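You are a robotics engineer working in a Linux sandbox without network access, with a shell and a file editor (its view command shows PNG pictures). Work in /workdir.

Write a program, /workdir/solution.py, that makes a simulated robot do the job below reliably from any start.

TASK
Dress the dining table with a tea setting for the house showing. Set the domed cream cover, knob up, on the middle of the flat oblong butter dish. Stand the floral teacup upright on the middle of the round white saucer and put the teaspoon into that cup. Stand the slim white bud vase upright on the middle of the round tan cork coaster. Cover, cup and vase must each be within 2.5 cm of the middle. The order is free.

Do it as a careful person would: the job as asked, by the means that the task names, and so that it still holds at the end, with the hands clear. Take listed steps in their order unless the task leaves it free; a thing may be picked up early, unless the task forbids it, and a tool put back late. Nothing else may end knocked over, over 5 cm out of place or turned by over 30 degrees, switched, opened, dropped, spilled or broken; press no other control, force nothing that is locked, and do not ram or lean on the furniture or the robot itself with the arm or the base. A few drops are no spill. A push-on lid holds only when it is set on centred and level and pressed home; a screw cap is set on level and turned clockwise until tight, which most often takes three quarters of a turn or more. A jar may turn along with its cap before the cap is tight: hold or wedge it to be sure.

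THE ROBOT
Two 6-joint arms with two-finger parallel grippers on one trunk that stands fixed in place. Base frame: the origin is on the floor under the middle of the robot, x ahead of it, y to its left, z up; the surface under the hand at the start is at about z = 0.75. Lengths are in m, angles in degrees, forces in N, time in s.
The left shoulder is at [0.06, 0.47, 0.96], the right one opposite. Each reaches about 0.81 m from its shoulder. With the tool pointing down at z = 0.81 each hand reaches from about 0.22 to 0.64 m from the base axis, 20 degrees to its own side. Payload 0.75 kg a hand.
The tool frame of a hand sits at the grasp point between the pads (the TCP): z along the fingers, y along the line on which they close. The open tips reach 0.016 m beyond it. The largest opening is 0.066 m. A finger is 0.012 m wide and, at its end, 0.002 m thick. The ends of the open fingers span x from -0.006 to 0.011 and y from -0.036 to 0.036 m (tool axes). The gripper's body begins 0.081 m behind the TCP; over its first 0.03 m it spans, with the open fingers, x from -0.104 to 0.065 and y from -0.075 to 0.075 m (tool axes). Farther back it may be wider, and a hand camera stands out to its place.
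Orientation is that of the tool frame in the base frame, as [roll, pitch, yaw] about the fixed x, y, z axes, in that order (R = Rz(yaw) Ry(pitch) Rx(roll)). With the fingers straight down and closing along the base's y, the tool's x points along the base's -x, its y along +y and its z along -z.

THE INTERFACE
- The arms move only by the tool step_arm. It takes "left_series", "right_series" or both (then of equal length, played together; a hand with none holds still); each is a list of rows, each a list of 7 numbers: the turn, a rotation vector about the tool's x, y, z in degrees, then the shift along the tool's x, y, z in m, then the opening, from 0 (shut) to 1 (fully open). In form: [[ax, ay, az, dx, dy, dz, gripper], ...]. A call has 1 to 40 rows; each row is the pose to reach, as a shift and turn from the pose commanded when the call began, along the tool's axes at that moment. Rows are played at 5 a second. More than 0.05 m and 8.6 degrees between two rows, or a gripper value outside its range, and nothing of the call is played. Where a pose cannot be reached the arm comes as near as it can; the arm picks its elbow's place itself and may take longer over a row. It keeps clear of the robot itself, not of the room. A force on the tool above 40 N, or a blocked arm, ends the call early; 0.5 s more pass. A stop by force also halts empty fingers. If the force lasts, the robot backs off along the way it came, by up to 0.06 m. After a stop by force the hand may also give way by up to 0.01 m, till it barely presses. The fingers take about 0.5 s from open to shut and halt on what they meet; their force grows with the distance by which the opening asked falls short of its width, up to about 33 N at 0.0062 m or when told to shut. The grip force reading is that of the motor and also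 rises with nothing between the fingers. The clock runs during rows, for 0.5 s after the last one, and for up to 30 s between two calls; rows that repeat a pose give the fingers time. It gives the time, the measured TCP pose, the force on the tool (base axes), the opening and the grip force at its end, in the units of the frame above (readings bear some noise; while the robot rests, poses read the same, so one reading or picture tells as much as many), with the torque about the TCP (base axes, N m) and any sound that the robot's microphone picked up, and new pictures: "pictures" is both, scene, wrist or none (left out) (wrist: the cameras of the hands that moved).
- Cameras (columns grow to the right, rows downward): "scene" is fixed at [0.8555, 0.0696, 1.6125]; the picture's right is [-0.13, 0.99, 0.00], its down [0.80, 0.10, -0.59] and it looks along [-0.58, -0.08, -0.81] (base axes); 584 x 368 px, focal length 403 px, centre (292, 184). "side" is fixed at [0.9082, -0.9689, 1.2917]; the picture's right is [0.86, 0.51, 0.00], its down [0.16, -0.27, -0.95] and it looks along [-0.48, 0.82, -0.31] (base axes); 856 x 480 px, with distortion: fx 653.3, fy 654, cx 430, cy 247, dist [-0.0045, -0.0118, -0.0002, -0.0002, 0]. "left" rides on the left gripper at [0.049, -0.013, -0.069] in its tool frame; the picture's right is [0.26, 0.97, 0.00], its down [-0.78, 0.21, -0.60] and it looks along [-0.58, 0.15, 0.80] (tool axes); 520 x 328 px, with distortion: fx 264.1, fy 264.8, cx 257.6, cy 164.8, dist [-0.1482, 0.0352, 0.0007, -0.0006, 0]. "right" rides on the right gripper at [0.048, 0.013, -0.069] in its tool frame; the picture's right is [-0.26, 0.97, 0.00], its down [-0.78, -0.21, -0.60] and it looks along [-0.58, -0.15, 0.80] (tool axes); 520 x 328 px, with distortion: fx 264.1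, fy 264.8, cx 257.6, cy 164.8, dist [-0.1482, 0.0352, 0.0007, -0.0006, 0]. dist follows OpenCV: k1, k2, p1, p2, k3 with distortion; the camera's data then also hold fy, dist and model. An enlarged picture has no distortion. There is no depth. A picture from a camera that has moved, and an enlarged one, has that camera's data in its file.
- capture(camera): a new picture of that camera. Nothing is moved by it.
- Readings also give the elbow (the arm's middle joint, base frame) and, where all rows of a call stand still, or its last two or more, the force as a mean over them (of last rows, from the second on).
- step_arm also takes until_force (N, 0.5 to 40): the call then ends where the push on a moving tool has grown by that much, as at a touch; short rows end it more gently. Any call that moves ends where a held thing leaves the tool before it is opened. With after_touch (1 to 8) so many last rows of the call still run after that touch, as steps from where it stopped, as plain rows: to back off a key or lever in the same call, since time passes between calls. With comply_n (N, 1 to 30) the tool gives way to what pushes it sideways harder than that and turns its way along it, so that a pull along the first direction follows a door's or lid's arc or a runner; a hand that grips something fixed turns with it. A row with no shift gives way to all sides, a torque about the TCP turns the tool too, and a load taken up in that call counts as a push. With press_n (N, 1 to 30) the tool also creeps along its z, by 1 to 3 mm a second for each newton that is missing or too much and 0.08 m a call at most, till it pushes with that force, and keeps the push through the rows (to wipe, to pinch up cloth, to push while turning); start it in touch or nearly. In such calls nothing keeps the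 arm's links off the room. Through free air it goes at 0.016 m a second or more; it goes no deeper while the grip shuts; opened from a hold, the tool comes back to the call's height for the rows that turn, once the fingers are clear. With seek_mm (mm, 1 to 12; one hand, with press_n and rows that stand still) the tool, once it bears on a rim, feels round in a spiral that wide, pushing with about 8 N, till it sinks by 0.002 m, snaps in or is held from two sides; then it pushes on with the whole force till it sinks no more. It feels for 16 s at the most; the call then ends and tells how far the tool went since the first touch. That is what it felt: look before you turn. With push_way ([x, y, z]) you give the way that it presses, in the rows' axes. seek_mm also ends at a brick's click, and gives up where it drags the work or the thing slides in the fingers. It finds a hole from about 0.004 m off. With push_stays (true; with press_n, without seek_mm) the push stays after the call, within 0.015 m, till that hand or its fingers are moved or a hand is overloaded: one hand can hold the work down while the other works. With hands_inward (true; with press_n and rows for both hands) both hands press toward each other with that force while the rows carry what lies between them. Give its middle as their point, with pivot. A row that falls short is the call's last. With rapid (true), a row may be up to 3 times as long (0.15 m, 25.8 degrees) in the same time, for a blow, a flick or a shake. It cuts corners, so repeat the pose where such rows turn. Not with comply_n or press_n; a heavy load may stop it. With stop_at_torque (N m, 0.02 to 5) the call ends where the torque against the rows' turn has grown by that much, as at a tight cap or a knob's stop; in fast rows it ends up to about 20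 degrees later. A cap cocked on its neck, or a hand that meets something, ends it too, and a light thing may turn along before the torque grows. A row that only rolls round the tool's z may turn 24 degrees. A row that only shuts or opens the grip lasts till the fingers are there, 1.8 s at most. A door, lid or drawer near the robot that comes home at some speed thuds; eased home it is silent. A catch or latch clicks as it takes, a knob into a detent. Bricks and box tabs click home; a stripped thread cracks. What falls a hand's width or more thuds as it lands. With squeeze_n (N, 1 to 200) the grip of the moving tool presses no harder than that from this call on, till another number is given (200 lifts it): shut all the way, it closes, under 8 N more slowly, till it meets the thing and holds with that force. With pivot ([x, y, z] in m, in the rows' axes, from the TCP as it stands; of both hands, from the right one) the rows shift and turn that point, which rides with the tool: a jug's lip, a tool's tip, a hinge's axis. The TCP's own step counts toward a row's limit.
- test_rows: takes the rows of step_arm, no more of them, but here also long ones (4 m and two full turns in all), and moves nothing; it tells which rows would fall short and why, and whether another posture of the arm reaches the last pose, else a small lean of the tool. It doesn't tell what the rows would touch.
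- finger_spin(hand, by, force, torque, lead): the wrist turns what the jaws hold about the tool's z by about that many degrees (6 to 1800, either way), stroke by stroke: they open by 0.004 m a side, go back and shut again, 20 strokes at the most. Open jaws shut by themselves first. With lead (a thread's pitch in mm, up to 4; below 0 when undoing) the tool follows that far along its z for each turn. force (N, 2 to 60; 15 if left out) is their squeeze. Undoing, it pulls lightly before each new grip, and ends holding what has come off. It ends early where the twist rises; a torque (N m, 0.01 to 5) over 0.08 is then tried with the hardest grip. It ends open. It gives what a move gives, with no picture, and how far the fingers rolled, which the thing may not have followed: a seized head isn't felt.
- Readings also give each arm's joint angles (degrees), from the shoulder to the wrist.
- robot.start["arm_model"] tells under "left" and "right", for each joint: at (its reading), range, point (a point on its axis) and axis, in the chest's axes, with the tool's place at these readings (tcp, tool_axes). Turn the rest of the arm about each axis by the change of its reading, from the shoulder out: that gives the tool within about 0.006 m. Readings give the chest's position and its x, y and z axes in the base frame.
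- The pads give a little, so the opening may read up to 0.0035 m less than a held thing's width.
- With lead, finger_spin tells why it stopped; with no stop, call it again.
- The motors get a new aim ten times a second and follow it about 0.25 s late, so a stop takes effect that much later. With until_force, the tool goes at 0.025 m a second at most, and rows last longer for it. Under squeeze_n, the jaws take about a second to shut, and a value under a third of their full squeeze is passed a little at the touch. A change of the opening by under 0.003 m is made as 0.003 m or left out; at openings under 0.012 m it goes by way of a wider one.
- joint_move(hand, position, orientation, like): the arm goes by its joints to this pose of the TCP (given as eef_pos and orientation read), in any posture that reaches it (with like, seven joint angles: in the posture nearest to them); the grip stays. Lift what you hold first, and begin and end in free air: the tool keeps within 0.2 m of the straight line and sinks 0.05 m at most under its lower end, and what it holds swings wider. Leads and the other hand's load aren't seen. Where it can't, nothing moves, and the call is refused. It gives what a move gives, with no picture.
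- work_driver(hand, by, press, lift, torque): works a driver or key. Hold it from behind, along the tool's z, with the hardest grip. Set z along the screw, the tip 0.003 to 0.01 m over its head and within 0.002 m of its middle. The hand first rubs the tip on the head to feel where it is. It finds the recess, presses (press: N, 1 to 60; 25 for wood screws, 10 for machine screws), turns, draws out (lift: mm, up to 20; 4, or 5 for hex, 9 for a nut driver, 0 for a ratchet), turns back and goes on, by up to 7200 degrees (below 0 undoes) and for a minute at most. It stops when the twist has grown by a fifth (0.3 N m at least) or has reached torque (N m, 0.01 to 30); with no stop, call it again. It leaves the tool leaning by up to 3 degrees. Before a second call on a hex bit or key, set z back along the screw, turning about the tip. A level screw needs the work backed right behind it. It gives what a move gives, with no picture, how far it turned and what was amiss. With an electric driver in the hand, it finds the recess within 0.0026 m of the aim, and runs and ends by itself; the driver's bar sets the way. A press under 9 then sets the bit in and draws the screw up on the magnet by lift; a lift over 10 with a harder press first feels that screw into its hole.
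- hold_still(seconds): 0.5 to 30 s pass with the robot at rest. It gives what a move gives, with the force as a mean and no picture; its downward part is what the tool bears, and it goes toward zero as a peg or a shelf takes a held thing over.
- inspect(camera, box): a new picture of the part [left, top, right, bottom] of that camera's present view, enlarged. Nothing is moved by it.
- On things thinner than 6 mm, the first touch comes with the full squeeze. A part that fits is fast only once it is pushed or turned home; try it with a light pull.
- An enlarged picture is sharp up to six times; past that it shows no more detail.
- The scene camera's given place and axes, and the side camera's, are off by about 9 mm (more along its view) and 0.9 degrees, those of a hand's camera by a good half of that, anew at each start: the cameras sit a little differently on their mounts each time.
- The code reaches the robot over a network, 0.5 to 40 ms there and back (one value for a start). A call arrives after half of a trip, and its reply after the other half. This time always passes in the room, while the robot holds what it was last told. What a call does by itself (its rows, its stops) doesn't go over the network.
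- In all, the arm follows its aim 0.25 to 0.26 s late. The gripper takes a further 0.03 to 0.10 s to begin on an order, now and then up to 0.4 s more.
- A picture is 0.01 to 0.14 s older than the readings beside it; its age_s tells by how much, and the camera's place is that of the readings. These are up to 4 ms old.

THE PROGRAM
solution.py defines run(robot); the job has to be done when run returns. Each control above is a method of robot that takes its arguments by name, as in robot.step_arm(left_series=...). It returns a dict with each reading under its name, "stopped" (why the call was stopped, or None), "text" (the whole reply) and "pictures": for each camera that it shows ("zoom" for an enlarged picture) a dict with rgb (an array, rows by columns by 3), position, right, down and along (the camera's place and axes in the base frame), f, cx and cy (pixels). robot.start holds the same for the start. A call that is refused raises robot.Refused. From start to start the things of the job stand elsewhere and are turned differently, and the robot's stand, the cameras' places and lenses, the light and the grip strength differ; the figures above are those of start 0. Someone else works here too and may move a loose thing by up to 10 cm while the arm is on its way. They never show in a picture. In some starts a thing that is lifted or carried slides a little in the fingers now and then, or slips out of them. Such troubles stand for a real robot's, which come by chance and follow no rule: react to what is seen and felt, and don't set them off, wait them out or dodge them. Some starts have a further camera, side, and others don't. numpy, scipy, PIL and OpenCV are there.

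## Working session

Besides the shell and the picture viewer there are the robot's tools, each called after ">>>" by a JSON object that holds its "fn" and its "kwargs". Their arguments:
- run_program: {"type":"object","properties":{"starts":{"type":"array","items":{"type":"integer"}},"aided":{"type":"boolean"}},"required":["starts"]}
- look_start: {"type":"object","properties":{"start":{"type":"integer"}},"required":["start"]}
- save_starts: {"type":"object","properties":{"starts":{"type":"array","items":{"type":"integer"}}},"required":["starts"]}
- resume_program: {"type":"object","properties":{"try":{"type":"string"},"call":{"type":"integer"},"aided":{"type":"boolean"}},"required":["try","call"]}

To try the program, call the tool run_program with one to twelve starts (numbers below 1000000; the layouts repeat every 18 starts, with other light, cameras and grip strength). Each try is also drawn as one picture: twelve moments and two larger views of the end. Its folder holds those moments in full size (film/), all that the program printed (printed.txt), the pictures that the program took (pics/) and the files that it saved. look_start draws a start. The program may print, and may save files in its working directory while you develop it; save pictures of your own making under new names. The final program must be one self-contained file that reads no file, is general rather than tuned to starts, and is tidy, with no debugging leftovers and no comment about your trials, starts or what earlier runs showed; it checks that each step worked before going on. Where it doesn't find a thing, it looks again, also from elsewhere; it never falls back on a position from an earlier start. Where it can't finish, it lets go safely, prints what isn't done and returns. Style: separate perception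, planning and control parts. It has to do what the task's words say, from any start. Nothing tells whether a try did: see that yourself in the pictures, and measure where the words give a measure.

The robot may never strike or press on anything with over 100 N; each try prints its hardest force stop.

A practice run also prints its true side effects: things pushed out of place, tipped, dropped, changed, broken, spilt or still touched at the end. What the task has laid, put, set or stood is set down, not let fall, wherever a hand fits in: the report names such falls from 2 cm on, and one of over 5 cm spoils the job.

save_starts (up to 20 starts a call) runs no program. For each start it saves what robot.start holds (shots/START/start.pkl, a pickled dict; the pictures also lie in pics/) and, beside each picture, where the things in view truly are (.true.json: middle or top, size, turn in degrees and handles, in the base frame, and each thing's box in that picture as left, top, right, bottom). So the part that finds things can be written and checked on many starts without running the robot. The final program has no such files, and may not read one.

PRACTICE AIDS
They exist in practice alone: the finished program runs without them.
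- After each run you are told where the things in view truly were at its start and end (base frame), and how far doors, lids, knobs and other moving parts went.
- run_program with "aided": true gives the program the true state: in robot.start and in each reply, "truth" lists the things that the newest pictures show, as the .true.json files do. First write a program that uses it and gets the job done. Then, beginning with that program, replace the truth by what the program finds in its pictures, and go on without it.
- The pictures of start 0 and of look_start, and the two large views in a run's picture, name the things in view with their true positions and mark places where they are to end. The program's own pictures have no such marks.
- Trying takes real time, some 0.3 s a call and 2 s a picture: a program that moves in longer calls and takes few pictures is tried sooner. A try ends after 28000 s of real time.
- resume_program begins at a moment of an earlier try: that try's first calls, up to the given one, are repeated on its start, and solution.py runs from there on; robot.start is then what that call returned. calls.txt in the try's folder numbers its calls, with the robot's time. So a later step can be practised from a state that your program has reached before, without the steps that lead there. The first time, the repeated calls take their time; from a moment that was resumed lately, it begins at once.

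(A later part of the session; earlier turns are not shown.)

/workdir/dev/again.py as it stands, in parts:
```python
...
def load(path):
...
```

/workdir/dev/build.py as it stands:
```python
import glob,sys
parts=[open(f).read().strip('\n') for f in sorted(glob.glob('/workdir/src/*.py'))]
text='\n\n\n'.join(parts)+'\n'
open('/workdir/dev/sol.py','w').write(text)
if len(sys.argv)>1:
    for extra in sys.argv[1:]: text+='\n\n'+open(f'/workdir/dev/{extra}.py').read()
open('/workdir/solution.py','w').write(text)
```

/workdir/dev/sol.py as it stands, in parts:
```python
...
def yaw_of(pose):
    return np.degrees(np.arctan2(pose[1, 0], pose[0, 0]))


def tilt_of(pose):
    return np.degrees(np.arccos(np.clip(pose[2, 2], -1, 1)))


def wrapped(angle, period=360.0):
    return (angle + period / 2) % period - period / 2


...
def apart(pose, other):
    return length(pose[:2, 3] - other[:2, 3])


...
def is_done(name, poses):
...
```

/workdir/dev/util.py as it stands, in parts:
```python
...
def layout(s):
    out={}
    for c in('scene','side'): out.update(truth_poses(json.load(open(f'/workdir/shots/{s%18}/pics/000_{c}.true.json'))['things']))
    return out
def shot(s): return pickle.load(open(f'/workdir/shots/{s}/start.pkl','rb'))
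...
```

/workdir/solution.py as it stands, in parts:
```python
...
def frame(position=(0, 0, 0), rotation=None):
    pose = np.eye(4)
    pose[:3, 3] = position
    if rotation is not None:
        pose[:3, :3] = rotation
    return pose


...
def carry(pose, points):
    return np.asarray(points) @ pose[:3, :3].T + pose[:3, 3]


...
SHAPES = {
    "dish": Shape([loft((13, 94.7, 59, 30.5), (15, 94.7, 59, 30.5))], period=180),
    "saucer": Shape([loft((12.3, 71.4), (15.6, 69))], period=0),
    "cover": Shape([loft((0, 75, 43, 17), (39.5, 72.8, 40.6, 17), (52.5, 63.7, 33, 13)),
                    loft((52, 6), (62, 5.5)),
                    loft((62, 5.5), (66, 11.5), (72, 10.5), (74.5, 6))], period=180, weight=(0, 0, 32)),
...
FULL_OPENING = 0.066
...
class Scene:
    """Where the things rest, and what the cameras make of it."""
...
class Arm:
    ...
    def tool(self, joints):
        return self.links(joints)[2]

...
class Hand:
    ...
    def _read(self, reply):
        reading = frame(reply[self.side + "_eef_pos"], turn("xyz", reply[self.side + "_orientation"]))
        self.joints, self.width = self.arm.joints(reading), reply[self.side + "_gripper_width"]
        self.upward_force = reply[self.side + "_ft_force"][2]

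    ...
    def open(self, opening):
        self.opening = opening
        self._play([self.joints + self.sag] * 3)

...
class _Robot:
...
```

```bash
cd /workdir && cat src/40_control.py; cat src/00_head.py; cat dev/util.py; sed -n 84,112p runs/040_start227/calls.txt; ls runs/040_start227/pics | grep png | tr '\n' ' ' | cut -c1-1500
```

```text
# ======================================================================================
# Control
# ======================================================================================

FRICTION = np.radians([0.12, 0.85, 0.35, 0.15, 0.3, 0.15])   # the lead that keeps each joint moving
ROW_SHIFT, ROW_TURN = 0.028, np.radians(6.0)                 # the most that a row moves at full pace
SQUEEZE = 30
HELD_WIDTHS = {"cover": (0.008, 0.030), "vase": (0.018, 0.061), "cup": (0.0012, 0.009),
               "spoon": (0.0012, 0.013), "bowl": (0.018, 0.032)}


class Setback(Exception):
    """A step did not go as planned."""


class Hand:
    """One arm with its gripper and camera.

    Its true pose is that of the joint readings plus errors: six joint offsets and a twist for the rest.
    A Kalman filter learns them from the pictures.
    """

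    def __init__(self, robot, side):
        self.robot, self.side, self.arm = robot, side, Arm(robot.start, side)
        self.errors = np.zeros(12)
        self.covariance = np.diag(np.r_[np.radians([2, 2, 3, 3, 3, 4]), spread((0.008, 0.008, 0.004), 0.5)] ** 2)
        self.sag, self.friction = np.zeros(6), FRICTION.copy()
        self.opening, self.held, self.grip, self.part = FULL_OPENING, None, None, None
        self.tried = []        # the poses at which it has set out to grasp
        self._read(robot.start)
        self.command = self.arm.tool(self.joints)
        picture = robot.start["pictures"].get(side) or robot.capture(camera=side)["pictures"][side]
        self.mount = true_mount(picture, inverse(self.command) @ camera_pose(picture), self.width)

    def _read(self, reply):
        reading = frame(reply[self.side + "_eef_pos"], turn("xyz", reply[self.side + "_orientation"]))
        self.joints, self.width = self.arm.joints(reading), reply[self.side + "_gripper_width"]
        self.upward_force = reply[self.side + "_ft_force"][2]

    # ---- where it truly is

    def pose_at(self, joints):
        return nudged(self.arm.tool(joints + self.errors[:6]), self.errors[6:])

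    @property
    def pose(self):
        return self.pose_at(self.joints)

    def joints_for(self, poses):
        """The joint readings at which the tool truly is at these poses, and whether it can get there."""
        tools = np.array(poses)
        tools[..., :3, 3] -= self.errors[6:9]
        tools[..., :3, :3] = cv2.Rodrigues(-self.errors[9:])[0] @ tools[..., :3, :3]
        joints = self.arm.joints(tools) - self.errors[:6]
        within = (joints > JOINT_LOW).all(-1) & (joints < JOINT_HIGH).all(-1)
        return joints, within & (self.arm.spare_reach(tools) > 0.001)

    def bodies(self):
        upper, fore, _ = self.arm.links(self.joints + self.errors[:6])
        return gripper(self.pose, self.width) + [(ARM_LINK, upper), (ARM_LINK, fore)]

    def _sensitivity(self):
        columns = [difference(self.pose_at(self.joints + step), self.pose) / 1e-4 for step in 1e-4 * np.eye(6)]
        return np.c_[np.transpose(columns), np.eye(6)]

    def belief(self):
        sensitivity = self._sensitivity()
        return Belief(self.pose, sensitivity @ self.covariance @ sensitivity.T)

    def learn(self, belief):
        """Take over what a fit has made of this hand's belief."""
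        gain = self.covariance @ self._sensitivity().T @ belief.weight
        self.errors += gain @ difference(belief.pose, belief.prior)
        self.errors[6:] += difference(belief.pose, self.pose)
        self.covariance -= gain @ (np.linalg.inv(belief.weight) - belief.covariance) @ gain.T
        self.forget(0.1)

    def forget(self, amount):
        """The errors change with posture and load; an amount of 1 stands for a long move."""
        self.covariance[6:, 6:] += amount * np.diag(spread(0.003, 0.8) ** 2)

    # ---- moves

    def _play(self, aims, **options):
        """Command the joint values, one row each."""
        for first in range(0, len(aims), 40):
            tools = [self.arm.tool(aim) for aim in aims[first:first + 40]]
            steps = [inverse(self.command) @ tool for tool in tools]
            rows = [[*Rotation.from_matrix(step[:3, :3]).as_rotvec(degrees=True), *step[:3, 3],
                     self.opening / FULL_OPENING] for step in steps]
            try:
                reply = self.robot.step_arm(**{self.side + "_series": np.array(rows).tolist()}, **options)
            except self.robot.Refused as refusal:
                raise self._halted(refusal) from refusal
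            self._read(reply)
            self.command = tools[-1]
            if reply["stopped"] or "out of reach" in reply["text"]:
                raise self._halted(reply["stopped"] or "a row was out of its reach")

    def _halted(self, reason):
        """The arm now holds itself about where it is; in doubt, aim a little high."""
        self.command, self.sag = self.arm.tool(self.joints), FRICTION * (0, 1, 0, 0, 0, 0)
        return Setback(f"the {self.side} arm did not finish a move: {reason}")

    def _follow(self, path, pace, touching=False):
        """Ease along a path of joint readings, leading each joint by its friction, and learn how it lags."""
        path = np.vstack([self.joints, path])
        tools = [self.arm.tool(joints) for joints in path]
        steps = np.array([difference(after, before) for before, after in zip(tools, tools[1:])])
        effort = np.cumsum(np.r_[0, np.maximum(length(steps[:, :3]) / ROW_SHIFT, length(steps[:, 3:]) / ROW_TURN)])
        time = np.linspace(0, 1, int(1.3 * effort[-1] / pace) + 3)
        eased = effort[-1] * (time - 0.3 * np.sin(2 * np.pi * time) / (2 * np.pi))
        course = np.transpose([np.interp(eased, effort, values) for values in path.T])
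        aims, way = [], np.zeros(6)
        for before, after in zip(course, course[1:]):
            way = np.clip(way + np.clip((after - before) / np.radians(0.15), -1, 1), -1, 1)
            aims.append(after + self.sag + self.friction * way)
        aims += [aims[-1], course[-1] + self.sag]
        self._play(np.maximum(aims, JOINT_LOW - np.radians([5, 0, 5, 5, 5, 5])))
        self.forget(effort[-1] / 15)
        if not touching:
            lag = np.clip(course[-1] - self.joints, -0.03, 0.03)
            self.sag = np.clip(self.sag + 0.65 * lag, -0.1, 0.1)
            self.friction = np.clip(self.friction + 0.2 * lag * way, 0.5 * FRICTION, 2 * FRICTION)

    def swing(self, pose):
        """Go to the pose by the joints' shortest way."""
        joints = np.clip(self.joints_for(pose)[0], JOINT_LOW, JOINT_HIGH)
        self._follow(np.linspace(self.joints, joints, 20)[1:], 1.0)

    def go(self, poses, pace, touching=False):
        """Go through the poses, as near to each as the joints allow."""
        joints = np.unwrap(np.vstack([self.joints, self.joints_for(poses)[0]]), axis=0)[1:]
        self._follow(np.clip(joints, JOINT_LOW, JOINT_HIGH), pace, touching)

    def reach(self, pose, pace=0.5, tolerance=0.0012):
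        """Go straight to the pose, and correct till the hand is there or proves to rest on something."""
        sag, far, heights = self.sag, tolerance + 0.004, []
        for _ in range(5):
            miss = difference(pose, self.pose)
            if length(miss[:3]) < tolerance and length(miss[3:]) < 10 * tolerance:
                return
            heights.append(-miss[2])
            if len(heights) > 2 and heights[-2] > far and heights[-1] > max(far, 0.8 * heights[-2]):
                break
            self.go(line(self.pose, pose), pace)
        if length(difference(pose, self.pose)[:3]) > far:
            self.sag = sag
            raise Setback(f"the {self.side} hand does not get where it is sent")

    def open(self, opening):
        self.opening = opening
        self._play([self.joints + self.sag] * 3)

    def shut(self):
        self.opening = 0.0
        self._play([self.joints + self.sag] * 7, squeeze_n=SQUEEZE)

    def has_hold(self):
        """Whether the shut fingers are as far apart as the part that they took keeps them."""
        least, most = HELD_WIDTHS[self.part]
        return least < self.width < most
"""Lay a tea setting: cover on the butter dish, cup on the saucer, spoon in the cup, vase on the coaster.

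Perception  fits the outlines of simple solid models to the edges in the pictures. The same fit
            gives the poses of the things, of the fixed cameras and of the hands, whose readings
            are some degrees off.
Planning    chooses hand, grasp and path from the arms' kinematics and the room that is free, with
            a stop on the table where no single hand reaches both ends.
Control     steers the soft arms by their readings, corrected by what the hand cameras see.
The task    looks before each step, checks it afterwards and repeats what did not work.
"""
import itertools

import cv2
import numpy as np
from scipy.spatial import ConvexHull
from scipy.spatial.transform import Rotation

TABLE_Z = 0.75
HANDS = ("left", "right")
UP = np.array([0.0, 0.0, 1.0])


# ======================================================================================
# Geometry
# ======================================================================================

def frame(position=(0, 0, 0), rotation=None):
    pose = np.eye(4)
    pose[:3, 3] = position
    if rotation is not None:
        pose[:3, :3] = rotation
    return pose


def turn(axes, degrees):
    """Rotation matrix of turns about the fixed axes, in the order given."""
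    return Rotation.from_euler(axes, degrees, degrees=True).as_matrix()


def standing(x, y, yaw=0.0, z=TABLE_Z):
    return frame((x, y, z), turn("z", yaw))


def inverse(pose):
    return frame(-pose[:3, :3].T @ pose[:3, 3], pose[:3, :3].T)


def carry(pose, points):
    return np.asarray(points) @ pose[:3, :3].T + pose[:3, 3]


def shifted(pose, shift):
    return frame(pose[:3, 3] + shift, pose[:3, :3])


def nudged(pose, twist):
    """The pose after a shift and a turn about its own origin, both in base axes."""
    return frame(pose[:3, 3] + twist[:3], cv2.Rodrigues(np.asarray(twist[3:], float))[0] @ pose[:3, :3])


def difference(pose, origin):
    """The twist for which nudged(origin, twist) is the pose."""
    rotvec = Rotation.from_matrix(pose[:3, :3] @ origin[:3, :3].T).as_rotvec()
    return np.concatenate([pose[:3, 3] - origin[:3, 3], rotvec])


def line(start, end, extra_turns=0):
    """Poses along the straight way after start up to end; what is upright at both stays upright."""
    spin = np.radians(yaw_of(end @ inverse(start))) + 2 * np.pi * extra_turns
    rest = difference(nudged(end, [0, 0, 0, 0, 0, -spin]), start)
    count = int(max(length(rest[:3]) / 0.015, (length(rest[3:]) + abs(spin)) / 0.1)) + 1
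    return [nudged(nudged(start, share * rest), [0, 0, 0, 0, 0, share * spin])
            for share in np.arange(1, count + 1) / count]


def yaw_of(pose):
    return np.degrees(np.arctan2(pose[1, 0], pose[0, 0]))


def tilt_of(pose):
    return np.degrees(np.arccos(np.clip(pose[2, 2], -1, 1)))


def wrapped(angle, period=360.0):
    return (angle + period / 2) % period - period / 2


def length(vectors):
    return np.linalg.norm(vectors, axis=-1)


def spread(shift, degrees):
    """Standard deviations of a twist; each part is one number or one for each axis."""
    return np.concatenate([np.ones(3) * shift, np.ones(3) * np.radians(degrees)])


def inset(points, corners):
    """How far the points lie inside the convex hull of the corners, seen from above."""
    sides = ConvexHull(corners[:, :2]).equations
    return -(points[..., :2] @ sides[:, :2].T + sides[:, 2]).max(-1)


def grid(*ranges):
    return np.array(list(itertools.product(*ranges)), float)


def around(reach, step):
    """Evenly spaced numbers from -reach to reach, with zero among them."""
    count = int(round(reach / step))
    return np.arange(-count, count + 1) * step
import sys,pickle,json,time; sys.path.insert(0,'/workdir/dev')
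from sol import *
from PIL import Image
NAMES={'butter dish lid':'cover','floral teacup':'cup','teaspoon':'spoon','bud vase':'vase','coaster':'coaster','gold-rimmed saucer':'saucer','butter dish':'dish'}
def truth_poses(tr):
    out={}
    for o in tr:
        if 'centre' in o and o['name'] in NAMES:
            n=NAMES[o['name']]; T=standing(*o['centre'][:2],o['yaw'],o['foot_top_z'][0])
            if n=='cup': T=T@frame((-0.0143,0,0))
            out[n]=T
    return out
def layout(s):
    out={}
    for c in('scene','side'): out.update(truth_poses(json.load(open(f'/workdir/shots/{s%18}/pics/000_{c}.true.json'))['things']))
    return out
def shot(s): return pickle.load(open(f'/workdir/shots/{s}/start.pkl','rb'))
def draw(view,poses,scale=1,bodies=()):
    im=cv2.resize(np.clip(view.image,0,255).astype(np.uint8),None,fx=scale,fy=scale,interpolation=cv2.INTER_CUBIC)
    for solid,T in bodies:
        q=view.pixels(carry(T,solid.corners)); cv2.polylines(im,[cv2.convexHull(np.clip((q+0.5)*scale,-5000,5000).astype(np.int32))],True,(0,255,0))
    for name in poses:
        o=seen_outline(view,name,poses,150)
        for p in view.pixels(carry(poses[name],o.points)):
            x,y=np.round((p+0.5)*scale-0.5).astype(int)
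            if 0<=x<im.shape[1] and 0<=y<im.shape[0]: im[y:y+2,x:x+2]=(255,0,0)
    return im
def montage(ims,cols,path,size=None):
    ims=[Image.fromarray(i) if not isinstance(i,Image.Image) else i for i in ims]
    w,h=size or (max(i.size[0] for i in ims),max(i.size[1] for i in ims))
    W=Image.new('RGB',(w*cols,h*((len(ims)+cols-1)//cols)))
    for j,i in enumerate(ims):
        if size: i=i.copy(); i.thumbnail(size,Image.LANCZOS)
        W.paste(i,(j%cols*w,j//cols*h))
    W.save(path)
FIRM=spread(1e-5,1e-3); LOOSE_ON_TABLE=spread((0.02,0.02,1e-4),(0.01,0.01,20))
def fit(views,beliefs,slacks,others={},cams=()): adjust(list(beliefs.values())+list(cams),matcher(views,beliefs,others),slacks)
def load_look(path):
    d=pickle.load(open(path,'rb')); views=[]
    for v in d['views']:
        w=View.__new__(View); w.image=cv2.imdecode(v['image'],1).astype(np.float32); w.valid=cv2.imdecode(v['valid'],0)
        w.focal,w.centre,w.camera=v['focal'],v['centre'],v['camera']; w._directions,w._contrasts,w.screens,w.change={}, {}, [],None
        w.carrier=Belief(v['tool'],spread(0.002,0.5)); w.mount=inverse(v['tool'])@v['pose']; w.width=v['width']
        if v['width'] is not None: w.screened(fingers(v['tool'],v['width']),0.001)
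        views.append(w)
    return d['poses'],views,d['truth']
84 165.0 s step_arm
85 165.0 s capture
86 165.0 s capture
87 169.3 s step_arm
88 169.3 s capture
89 169.4 s capture
90 173.0 s step_arm
91 174.3 s step_arm
92 174.3 s capture
93 174.3 s capture
94 176.5 s step_arm
95 177.9 s step_arm
96 179.8 s step_arm
97 181.4 s step_arm
98 182.6 s step_arm
99 184.5 s step_arm
100 186.4 s step_arm
101 187.9 s step_arm
102 188.0 s capture
103 188.0 s capture
104 194.1 s step_arm
105 196.0 s step_arm
106 197.4 s step_arm
107 200.3 s step_arm
108 206.0 s step_arm
109 210.8 s step_arm
110 210.8 s capture
111 210.8 s capture
112 210.9 s capture
000_left.png 000_right.png 000_scene.png 000_side.png 004_scene.png 005_left.png 006_right.png 007_zoom.png 009_zoom.png 012_scene.png 013_left.png 017_scene.png 018_left.png 024_scene.png 025_left.png 032_scene.png 033_left.png 036_zoom.png 037_left.png 039_zoom.png 040_left.png 050_zoom.png 051_left.png 056_scene.png 057_left.png 058_right.png 061_scene.png 062_left.png 065_scene.png 066_left.png 071_scene.png 072_left.png 076_scene.png 077_left.png 080_zoom.png 081_left.png 084_zoom.png 085_left.png 092_zoom.png 093_left.png 097_scene.png 098_left.png 099_right.png 101_scene.png 102_right.png 104_scene.png 105_right.png 108_scene.png 109_right.png 119_scene.png 120_right.png 128_scene.png 129_left.png 130_right.png 131_side.png 132_zoom.png 134_zoom.png 135_zoom.png 136_zoom.png 137_zoom.png 138_zoom.png 139_zoom.png 141_zoom.png 142_zoom.png 143_zoom.png 144_zoom.png 145_zoom.png 146_zoom.png 147_zoom.png 148_zoom.png 149_zoom.png 150_zoom.png 151_zoom.png 153_zoom.png 154_zoom.png 155_zoom.png 159_scene.png 160_right.png 164_scene.png 165_right.png 168_scene.png 169_right.png 172_scene.png 173_right.png 175_zoom.png 176_right.png 178_zoom.png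 179_right.png 183_zoom.png 184_right.png 189_scene.png 190_left.png 191_right.png 192_side.png 193_zoom.png 194_zoom.png 195_zoom.png 196_zoom.png 197_zoom.png 198_zoom.png 200_zoom.png 201_zoom.png 203_zoom.png 204_zoom.png 205_zoom.png 206_zoom.png 207_zoom.png 208_zoom.png 209_zoom.png 210_zoom.png 211_zoom.png 212_zoom.png 213_z
```

>>> {"fn": "save_starts", "kwargs": {"starts": [227,16]}}

```text
shots/227: start.pkl, pics/000_scene.true.json, pics/000_right.true.json, pics/000_left.true.json, pics/000_side.true.json
shots/16: start.pkl, pics/000_scene.true.json, pics/000_right.true.json, pics/000_left.true.json, pics/000_side.true.json
```

```bash
cd /workdir && cat > dev/mk_resume.py <<'EOF'
"""Write dev/x_resume.py: what the program knew at a slip of an earlier try (dev only)."""
from util import *
import base64
s,before,spot=int(sys.argv[1]),sys.argv[2],eval(sys.argv[3])
st=shot(s); st={k:v for k,v in st.items() if k!='truth'}
st['pictures']={k:{**{a:b for a,b in p.items() if a!='rgb'},'png':cv2.imencode('.png',np.ascontiguousarray(p['rgb']))[1].tobytes()} for k,p in st['pictures'].items()}
def plain(x):
    if isinstance(x,dict): return {k:plain(v) for k,v in x.items()}
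    if isinstance(x,np.ndarray): return x.tolist()
    if isinstance(x,(list,tuple)): return [plain(v) for v in x]
    if isinstance(x,np.generic): return x.item()
    return x
L=layout(s)
d=dict(start=plain(st),before=cv2.imencode('.png',np.array(Image.open(before).convert('RGB')))[1].tobytes(),spot=spot,
       table=np.vstack([carry(p,0.8*SHAPES[n].corners)[:,:2] for n,p in L.items()]).round(4).tolist())
blob=base64.b64encode(pickle.dumps(d,2)).decode()
open('/workdir/dev/x_resume.py','w').write(f'''import base64 as _b64
_R=_pickle.loads(_b64.b64decode("{blob}"))
_png=lambda b:cv2.imdecode(np.frombuffer(b,np.uint8),1)
for _q in _R['start']['pictures'].values():
    _q['rgb']=_png(_q.pop('png'))
    for _k in ('position','right','down','along'): _q[_k]=np.array(_q[_k])
_ri=_Robot.__init__
def _ri2(s,r): _ri(s,r); s.now,s.start=r.start,_R['start']
_Robot.__init__=_ri2
_si=Scene.__init__
def _si2(self,robot,hands):
    _si(self,robot,hands)
    for h in hands.values(): h._read(robot.now); h.command=h.arm.tool(h.joints); h.opening=0 if h.width<0.02 else FULL_OPENING
    self.handled={{'cover','cup','spoon'}}; self.before_spoon=cv2.GaussianBlur(_png(_R['before']).astype(np.float32),(0,0),0.8)
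    self.last_seen['spoon']=self.dropped['spoon']=frame(_R['spot']); self.table_points=np.array(_R['table'])
Scene.__init__=_si2
''')
print(len(blob))
EOF
cd dev && export OMP_NUM_THREADS=1 && python3 mk_resume.py 227 ../runs/040_start227/pics/097_scene.png "(0.30,-0.05,0.85)" && cd .. && python3 dev/build.py x_debug x_resume && ls -la solution.py
```

```text
3221716
-rw-r--r-- 1 agent agent 3329675 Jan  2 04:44 solution.py
```

>>> {"fn": "resume_program", "kwargs": {"try": "040_start227", "call": 104, "aided": true}}

```text
start 227: the program ran to its end; ended at 1703 s after 552 calls; force stops 0; side effects: none; picture: runs/043_start227/film.png
truly, at the start (base frame, m): butter dish lid middle [0.562, 0.286, 0.787], turned 90.0 degrees; butter dish top [0.59, -0.02, 0.756], turned 90.0 degrees; floral teacup middle [0.332, 0.23, 0.783], turned 0.0 degrees; saucer top [0.338, 0.027, 0.755], turned 65.0 degrees; teaspoon middle [0.42, -0.1, 0.757], turned 0.0 degrees; bud vase middle [0.508, -0.289, 0.825], turned 77.0 degrees; coaster top [0.379, -0.3, 0.756], turned -12.0 degrees; gold-rimmed saucer middle [0.338, 0.027, 0.759], turned 65.0 degrees; coaster middle [0.379, -0.3, 0.753], turned -12.0 degrees
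truly, at the end (base frame, m): butter dish lid middle [0.593, -0.019, 0.794], turned 91.0 degrees; floral teacup middle [0.348, 0.032, 0.788], turned 28.0 degrees; saucer top [0.338, 0.027, 0.755], turned 65.0 degrees; teaspoon middle [0.279, -0.054, 0.752], turned -7.0 degrees; bud vase middle [0.38, -0.3, 0.831], turned 81.0 degrees; coaster top [0.379, -0.3, 0.756], turned -12.0 degrees; coaster middle [0.379, -0.3, 0.753], turned -12.0 degrees
the fingers missed the spoon
the fingers missed the spoon
the table has changed on the way to the spoon
done: set the cover on the butter dish
done: stand the cup on the saucer
NOT done: put the spoon into the cup
done: stand the vase on the coaster
end: cover 3 cup 3 spoon 110 vase 1
looks 50 cpu 1293
```

```bash
cd /workdir && ls runs/043_start227 | tr '\n' ' '; grep -v 'reach miss' runs/043_start227/log.txt | cut -c1-200 | head -150
```

```text
calls.txt film film.png log.txt look01.jpg look02.jpg look03.jpg look04.jpg look05.jpg look06.jpg look07.jpg look08.jpg look09.jpg look10.jpg look11.jpg look12.jpg look13.jpg look14.jpg look15.jpg look16.jpg look17.jpg look18.jpg look19.jpg look20.jpg look21.jpg look22.jpg look23.jpg look24.jpg look25.jpg look26.jpg look27.jpg look28.jpg look29.jpg look30.jpg look31.jpg look32.jpg look33.jpg look34.jpg look35.jpg look36.jpg look37.jpg look38.jpg look39.jpg look40.jpg look41.jpg look42.jpg look43.jpg look44.jpg look45.jpg look46.jpg look47.jpg look48.jpg look49.jpg look50.jpg pics printed.txt solution.py state01.pkl state02.pkl state03.pkl state04.pkl state05.pkl state06.pkl state07.pkl state08.pkl state09.pkl state10.pkl state11.pkl state12.pkl state13.pkl state14.pkl state15.pkl state16.pkl state17.pkl state18.pkl state19.pkl state20.pkl state21.pkl state22.pkl state23.pkl state24.pkl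 state25.pkl state26.pkl state27.pkl state28.pkl state29.pkl state30.pkl state31.pkl state32.pkl state33.pkl state34.pkl state35.pkl state36.pkl state37.pkl state38.pkl state39.pkl state40.pkl state41.pkl state42.pkl state43.pkl state44.pkl state45.pkl state46.pkl state47.pkl state48.pkl state49.pkl state50.pkl [0 194s] STOPPED stopped in row 15 (right hand): the held thing left the tool; the commanded pose is now the measured one | time: 194.1 left_eef_pos: [0.2925, 0.4526, 1.0938] left_orientation: [179.8,
[1 196s] open width 30.0 z 862.0 cpu 0.0
[7 209s] find dish spots 45 -> [590. -27. 750.] 0.86 cpu 1.6
[7 209s] find saucer spots 45 -> [333.  19. 750.] 0.76 cpu 0.3
[7 209s] find cover spots 45 -> [584. -27. 758.] 0.75 cpu 1.8
[7 209s] find vase spots 45 -> [ 508. -301.  750.] 0.79 cpu 0.3
[8 209s] find cup spots 45 -> [328.  20. 756.] 0.79 cpu 2.6
[8 209s] find coaster spots 45 -> [ 374. -314.  750.] 0.90 cpu 0.4
[8 209s] find cover spots 45 -> [586. -27. 758.] 0.75 cpu 1.9
[12 209s] find spoon spots 4 -> [283. -59. 750.] 0.62 cpu 9.6
[15 209s] find spoon spots 4 -> [299. -58. 750.] 0.56 cpu 3.7
[19 209s] find spoon spots 45 -> [283. -59. 750.] 0.62 cpu 45.5
[21 209s] find spoon spots 4 -> [388. -44. 771.] 0.50 cpu 3.7
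[23 209s] find spoon spots 4 -> [250. 141. 750.] 0.58 cpu 3.8
[24 209s] find spoon spots 4 -> None 0.00 cpu 2.6
[27 209s] find spoon spots 4 -> [252. 445. 750.] 0.51 cpu 2.9
[29 209s] find spoon spots 4 -> [654. -50. 779.] 0.41 cpu 2.8
[30 209s] find spoon spots 4 -> None 0.00 cpu 2.6
[31 209s] find spoon spots 4 -> None 0.00 cpu 2.6
[32 209s] find spoon spots 4 -> None 0.00 cpu 2.7
[32 209s] LOOK 1 dis:97/97/99 sau:97/97/92 vas:77/75/98 cup:75/82/88 coa:82/83/98 cov:77/79/59 spo:40/-/75
[32 209s]     left corr [ 6.4 -1.4  0.4  2.1 -1.8  1.4] w 65.9
[32 209s]     right corr [-0.4  2.6 -3.8  0.3 -1.4 -1.8] w 65.9
[32 209s]     err [ 4.2 -2.2 -0. ] cov[-5.5  1.7 -0.1] spo[ 0.8 -1.7  5.2]t19
[32 209s] plan spoon right goal [341.  65. 809.] tilt 34 q [ 57.  36.  61.  29.  39. -51.] cpu 0.1
[39 300s] find spoon spots 4 -> [374. -31. 761.] 0.45 cpu 4.2
[39 300s] LOOK 2 dis:97/- sau:98/91 vas:78/- cup:78/92 coa:82/- cov:77/- spo:40/96
[39 300s]     right corr [ 1.8  1.  -2.4 -0.6 -0.1  0.3] w 32.1
[39 300s]     err [ 3.3 -2.3 -0. ] cov[-4.6  1.7 -0.1] spo[1.9 0.  5.2]t19
[44 310s] find spoon spots 4 -> [386. -31. 780.] 0.50 cpu 5.4
[44 310s] LOOK 3 dis:98/- sau:98/96 vas:78/- cup:78/87 coa:81/- cov:78/- spo:36/80
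[44 310s]     right corr [ 2.2 -1.1 -0.2  0.5 -0.2 -0.3] w 32.1
[44 310s]     err [ 3.  -1.7 -0. ] cov[-4.2  1.2 -0. ] spo[ 3.1 -0.6  5.2]t19
[52 325s] find spoon spots 4 -> [378. -27. 761.] 0.44 cpu 6.4
[52 325s] LOOK 4 dis:97/- sau:98/98 vas:77/- cup:80/- coa:82/- cov:79/- spo:41/76
[52 325s]     right corr [ 0.7  0.1  1.2 -0.2  0.1  0. ] w 32.1
[52 325s]     err [ 3.  -1.7 -0. ] cov[-4.2  1.2 -0. ] spo[ 0.7 -0.5  5.2]t19
[57 340s] open width 32.1 z 764.0 cpu 0.0
[58 342s] shut width 0.0 z 764.1 tips -2.0 sag [-0.   0.2 -0.   0.5  0.2 -0.3] cpu 0.0
[58 342s] SETBACK in pick_up the fingers missed the spoon
[59 343s] open width 30.0 z 764.2 cpu 0.0
[69 358s] find spoon spots 4 -> [282. -58. 750.] 0.60 cpu 7.6
[69 358s] LOOK 5 dis:97/96/98 sau:96/97/93 vas:78/76/98 cup:76/80/86 coa:83/86/99 cov:79/81/64 spo:38/-/76
[69 358s]     left corr [-0.3 -0.2  0.6  0.  -0.  -0. ] w 65.9
[69 358s]     right corr [-4.2  0.   1.2  0.1  0.1 -0.3] w 65.9
[69 358s]     err [ 3.  -2.1  0. ] cov[-3.8  1.3  0.4] spo[-1.3 -1.8  5.2]t19
[69 358s] plan spoon left goal [338. -12. 811.] tilt 36 q [-52.  45.  79. -44.  36.  72.] cpu 0.1
[77 381s] find spoon spots 4 -> [385. -33. 780.] 0.48 cpu 4.4
[77 381s] LOOK 6 dis:97/- sau:97/89 vas:79/- cup:79/- coa:83/- cov:79/- spo:44/89
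[77 381s]     left corr [ 1.6  2.1  0.7  0.  -0.1  1.3] w 32.1
[77 381s]     err [ 4.  -1.7  0. ] cov[-4.9  0.9  0.4] spo[ 0.  -1.4  5.2]t19
[83 390s] find spoon spots 4 -> [398. -23. 780.] 0.47 cpu 5.7
[83 390s] LOOK 7 dis:97/- sau:96/97 vas:80/- cup:82/- coa:82/- cov:80/- spo:41/81
[83 390s]     left corr [ 1.1  2.1 -5.3 -0.5  0.2  0.2] w 32.1
[83 390s]     err [ 3.9 -1.7  0. ] cov[-4.8  0.9  0.4] spo[ 2.  -1.9  5.2]t19
[94 405s] find spoon spots 4 -> [382. -22. 762.] 0.54 cpu 6.8
[94 405s] LOOK 8 dis:97/- sau:95/96 vas:81/- cup:82/- coa:84/- cov:79/- spo:53/75
[94 405s]     left corr [-0.1  0.4  0.5 -0.1  0.1 -0. ] w 32.1
[94 405s]     err [ 3.  -1.7  0. ] cov[-3.9  0.9  0.5] spo[-0.6 -1.6  5.2]t19
[99 420s] open width 32.1 z 765.3 cpu 0.0
[100 422s] shut width 0.0 z 764.9 tips -1.1 sag [-0.1  1.1  0.2 -0.6 -0.4  0.1] cpu 0.0
[100 422s] SETBACK in pick_up the fingers missed the spoon
[101 424s] open width 30.0 z 764.3 cpu 0.0
[111 440s] find spoon spots 4 -> [284. -58. 750.] 0.62 cpu 8.0
[115 440s] find spoon spots 4 -> [373. -34. 759.] 0.56 cpu 14.1
[118 440s] find spoon spots 4 -> [392. -38. 772.] 0.49 cpu 4.3
[120 440s] find spoon spots 45 -> [283. -58. 750.] 0.54 cpu 47.2
[121 440s] find spoon spots 4 -> None 0.00 cpu 3.5
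[123 440s] find spoon spots 4 -> [252. 133. 750.] 0.56 cpu 4.1
[124 440s] find spoon spots 4 -> None 0.00 cpu 2.8
[125 440s] find spoon spots 4 -> None 0.00 cpu 2.7
[126 440s] find spoon spots 4 -> None 0.00 cpu 2.8
[127 440s] find spoon spots 4 -> None 0.00 cpu 2.7
[128 440s] find spoon spots 4 -> None 0.00 cpu 2.7
[129 440s] find spoon spots 4 -> None 0.00 cpu 2.7
[129 440s] LOOK 9 dis:97/95/97/95 sau:96/97/92/94 vas:77/80/97/79 cup:77/79/87/86 coa:82/86/98/71 cov:78/73/70/75
[129 440s]     left corr [-2.1 -3.1  3.   0.8 -0.1 -1.1] w 65.9
[129 440s]     right corr [-1.1 -0.1 -1.   0.1 -0.2  0.1] w 65.9
[129 440s]     err [ 3.3 -1.4 -0. ] cov[-3.1  0.3 -0.9]
[129 440s] plan vase right goal [ 381. -301.  756.] tilt 0 q [27. 68. 98.  1. 61. -7.] cpu 0.0
[133 534s] LOOK 10 dis:97/- sau:97/- vas:77/98 cup:76/- coa:81/- cov:79/-
[133 534s]     right corr [ 5.2  0.4  5.1 -0.2  0.9  0.1] w 65.9
[133 534s]     err [ 3.4 -1.5 -0. ] cov[-3.2  0.3 -0.8]
[137 537s] LOOK 11 dis:97/- sau:97/- vas:74/98 cup:76/- coa:78/- cov:80/-
[137 537s]     right corr [ 0.4  0.1 -0.1 -0.   0.1  0. ] w 65.9
[137 537s]     err [ 3.6 -1.5 -0. ] cov[-3.4  0.3 -0.8]
[144 546s] LOOK 12 dis:97/- sau:97/- vas:74/95 cup:77/- coa:82/- cov:80/-
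[144 546s]     right corr [ 0.5 -0.1 -0.2 -0.   0.1  0. ] w 65.9
[144 546s]     err [ 3.6 -1.4 -0. ] cov[-3.4  0.2 -0.8]
[146 550s] shut width 27.9 z 880.3 tips 114.3 sag [ 0.2  0.6 -0.3 -0.6  0.   0.2] cpu 0.0
[146 550s] pick_up ok cpu 1.9
[147 553s] MOVED vase [0.508, -0.289, 0.825] -> [0.507, -0.289, 0.864] yaw 77.0 77.0 tilt 0
[149 553s] LOOK 13 dis:98/- sau:96/- cup:76/- coa:86/- cov:79/- vas:86/94
[149 553s]     right corr [ 0.7  0.5 -0.3  0.  -0.  -0.2] w 27.9 grip [ 0.2  0.1 -0.5] [-0.1 -0.1 -0.3] tilt 0.2
[149 553s]     err [ 3.7 -1.4 -0. ] cov[-3.6  0.2 -0.8]
[149 553s] safest_path heights 4 4 4 4 4 4 4 4 4 4 cpu 0.4
[152 559s] LOOK 14 dis:-/- sau:-/- cup:-/- coa:85/97 cov:-/- vas:93/94
[152 559s]     right corr [-1.4 -1.  -1.6  0.1 -0.2  0.2] w 27.9 grip [ 0.1 -0.1 -0.4] [-0.2 -0.1  0. ] tilt 1.1
[152 559s]     err [ 3.6 -1.4 -0. ] cov[-3.5  0.3 -0.8] vas[ 0.   0.2 -1.2]t1
[156 564s] LOOK 15 dis:-/- sau:-/- cup:-/- coa:89/98 cov:-/- vas:94/94
[156 564s]     right corr [-0.4 -0.2 -0.2  0.2 -0.  -0.1] w 27.9 grip [-0.  0.  0.] [ 0.1  0.1 -0. ] tilt 0.2
[156 564s]     err [ 3.  -1.3 -0. ] cov[-2.9  0.2 -0.8]
[156 564s] bring ok cpu 1.9
[160 570s] open width 65.8 z 884.5 cpu 0.0
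[162 570s] LOOK 16 dis:-/98 sau:-/- cup:-/- coa:88/98 cov:-/70 vas:90/94
[162 570s]     right corr [ 0.2  0.3  0.9 -0.   0.   0.1] w 65.8
[162 570s]     err [ 3.1 -1.6 -0. ] cov[-4.3 -1.1 -1.3]
[162 570s] set_down ok cpu 0.7
[162 570s] deliver ok cpu 3.4
[173 581s] find spoon spots 4 -> [372. -33. 758.] 0.53 cpu 14.2
[176 581s] find spoon spots 4 -> [373. -32. 759.] 0.52 cpu 4.3
[179 581s] find spoon spots 45 -> [282. -57. 750.] 0.52 cpu 46.9
[183 581s] find spoon spots 4 -> [394. -37. 769.] 0.50 cpu 4.3
[185 581s] find spoon spots 4 -> [251. 147. 750.] 0.55 cpu 3.9
[186 581s] find spoon spots 4 -> None 0.00 cpu 2.8
[187 581s] find spoon spots 4 -> None 0.00 cpu 2.7
[188 581s] find spoon spots 4 -> None 0.00 cpu 2.9
[189 581s] find spoon spots 4 -> None 0.00 cpu 2.9
[190 581s] find spoon spots 4 -> None 0.00 cpu 2.7
[191 581s] find spoon spots 4 -> None 0.00 cpu 2.8
[191 581s] LOOK 17 dis:97/93/98/95 sau:95/97/93/95 cup:76/80/87/85 coa:78/76/96/82 cov:78/73/64/76 vas:81/75/96/86
[191 581s]     left corr [ 1.2 -0.   1.5 -0.  -0.2  0. ] w 65.9
[191 581s]     right corr [-3.3  1.7 -2.3 -0.2 -0.7 -0.1] w 65.8
[191 581s]     err [ 2.8 -0.7 -0. ] cov[-2.8  0.9 -1.2]
[199 666s] find spoon spots 4 -> [368. -39. 758.] 0.51 cpu 13.9
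[201 666s] find spoon spots 4 -> [388. -29. 779.] 0.38 cpu 3.8
[203 666s] find spoon spots 45 -> [292. -57. 750.] 0.49 cpu 47.9
[206 666s] find spoon spots 4 -> [301. -53. 755.] 0.44 cpu 4.0
[208 666s] find spoon spots 4 -> [252. 145. 750.] 0.54 cpu 4.1
[209 666s] find spoon spots 4 -> None 0.00 cpu 2.9
[210 666s] find spoon spots 4 -> None 0.00 cpu 2.7
[211 666s] find spoon spots 4 -> None 0.00 cpu 2.8
[212 666s] find spoon spots 4 -> None 0.00 cpu 2.9
[213 666s] find spoon spots 4 -> None 0.00 cpu 2.9
[214 666s] find spoon spots 4 -> None 0.00 cpu 2.7
[214 666s] LOOK 18 dis:97/97/95/93 sau:96/87/93/95 cup:79/87/81/85 coa:78/92/96/82 cov:81/78/68/74 vas:81/-/91/85
[214 666s]     left corr [-2.6 -1.6 -2.3  0.6  0.6 -0.2] w 65.9
[214 666s]     right corr [-0.4 -0.4  1.   0.3  0.1  0. ] w 65.8
[214 666s]     err [ 3.1 -0.7 -0. ] 
[214 666s] plan cover right goal [594. -21. 756.] tilt 50 q [ 46.  21.  42. -46.  34.  61.] cpu 0.0
[219 757s] LOOK 19 dis:97/- sau:98/- cup:79/- coa:79/- cov:81/66 vas:78/-
[219 757s]     right corr [-0.8  1.3 -0.2  0.3  0.2  0.4] w 51.8
[219 757s]     err [ 3.2 -0.5 -0. ] cov[-4.4  0.3 -0.3]
[223 762s] LOOK 20 dis:97/- sau:98/- cup:78/- coa:80/- cov:80/84 vas:77/-
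[223 762s]     right corr [ 4.3  1.7  1.3 -0.1 -0.  -0.4] w 51.8
[223 762s]     err [ 3.2 -0.5 -0. ] cov[-4.9  0.4 -0.6]
[228 768s] LOOK 21 dis:97/- sau:98/- cup:76/- coa:78/- cov:76/86 vas:76/-
[228 768s]     right corr [-3.6 -1.5 -0.1  0.2 -0.8  0.3] w 51.8
[228 768s]     err [ 3.2 -0.5 -0. ] 
[230 773s] shut width 22.5 z 827.7 tips 61.9 sag [ 0.  -0.1  0.  -0.8  0.   0.5] cpu 0.0
```

```bash
cd /workdir/dev && export OMP_NUM_THREADS=1 && cat > /tmp/c.py <<'EOF'
import sys; sys.path.insert(0,'/workdir/dev')
from again import *
for n in range(1,51):
    sc,d,args=load(f'/workdir/runs/043_start227/state{n:02d}.pkl')
    if 'cover' in sc.poses and 'dish' in sc.poses:
        c,b=sc.poses['cover'],sc.poses['dish']
        print(n,d['kind'],'before: tilt %.1f off %.1f yaw %.1f z %.1f'%(tilt_of(c),apart(c,b)*1e3,wrapped(yaw_of(c)-yaw_of(b),180),c[2,3]*1e3),d['truth']['cover']['centre'],d['truth']['cover'].get('tilt'),is_done('cover',sc.poses))
EOF
python3 /tmp/c.py | head -30
```

```text
2 look before: tilt 7.6 off 2.1 yaw 0.9 z 757.1 [0.592, -0.02, 0.794] 0 True
3 look before: tilt 7.6 off 2.0 yaw 0.9 z 757.1 [0.592, -0.02, 0.794] 0 True
4 look before: tilt 7.6 off 2.0 yaw 0.9 z 757.1 [0.592, -0.02, 0.794] 0 True
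5 survey before: tilt 7.6 off 2.0 yaw 0.9 z 757.1 [0.592, -0.02, 0.794] 0 True
6 look before: tilt 7.4 off 2.3 yaw 0.6 z 757.6 [0.592, -0.02, 0.794] 0 True
7 look before: tilt 7.4 off 2.3 yaw 0.6 z 757.6 [0.592, -0.02, 0.794] 0 True
8 look before: tilt 7.4 off 2.3 yaw 0.6 z 757.6 [0.592, -0.02, 0.794] 0 True
9 survey before: tilt 7.4 off 2.3 yaw 0.6 z 757.6 [0.592, -0.02, 0.794] 0 True
10 look before: tilt 7.8 off 3.3 yaw 0.1 z 756.3 [0.592, -0.02, 0.794] 0 True
11 look before: tilt 7.8 off 3.3 yaw 0.1 z 756.3 [0.592, -0.02, 0.794] 0 True
12 look before: tilt 7.8 off 3.3 yaw 0.1 z 756.3 [0.592, -0.02, 0.794] 0 True
13 look before: tilt 7.8 off 3.2 yaw 0.1 z 756.3 [0.592, -0.02, 0.794] 0 True
14 look before: tilt 7.8 off 2.6 yaw 0.3 z 756.3 [0.592, -0.02, 0.794] 0 True
15 look before: tilt 7.8 off 2.6 yaw 0.3 z 756.3 [0.592, -0.02, 0.794] 0 True
16 look before: tilt 7.8 off 2.6 yaw 0.3 z 756.3 [0.592, -0.02, 0.794] 0 True
17 survey before: tilt 9.1 off 2.6 yaw 1.6 z 756.0 [0.592, -0.02, 0.794] 0 False
18 survey before: tilt 7.2 off 3.2 yaw -0.4 z 755.9 [0.592, -0.02, 0.794] 0 True
19 look before: tilt 8.2 off 3.7 yaw 0.1 z 756.7 [0.592, -0.02, 0.794] 0 False
20 look before: tilt 9.1 off 2.8 yaw 0.5 z 756.9 [0.592, -0.02, 0.794] 0 False
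21 look before: tilt 8.0 off 1.8 yaw 1.1 z 756.5 [0.592, -0.02, 0.794] 0 True
25 look before: tilt 0.1 off 0.6 yaw 0.1 z 756.5 [0.593, -0.019, 0.794] 0 True
26 survey before: tilt 0.2 off 1.4 yaw -0.7 z 756.3 [0.593, -0.019, 0.794] 0 True
27 survey before: tilt 1.0 off 3.5 yaw 1.2 z 757.2 [0.593, -0.019, 0.794] 0 True
28 look before: tilt 1.0 off 3.7 yaw 1.1 z 757.2 [0.593, -0.019, 0.794] 0 True
29 look before: tilt 1.0 off 3.7 yaw 1.1 z 757.2 [0.593, -0.019, 0.794] 0 True
30 look before: tilt 1.0 off 3.3 yaw 1.4 z 757.2 [0.593, -0.019, 0.794] 0 True
31 look before: tilt 1.0 off 3.3 yaw 1.4 z 757.2 [0.593, -0.019, 0.794] 0 True
32 look before: tilt 2.1 off 2.7 yaw 3.2 z 757.5 [0.593, -0.019, 0.794] 0 True
33 look before: tilt 0.4 off 1.0 yaw 3.3 z 758.9 [0.593, -0.019, 0.794] 0 True
34 look before: tilt 0.2 off 2.0 yaw 1.0 z 758.3 [0.593, -0.019, 0.794] 0 True
```

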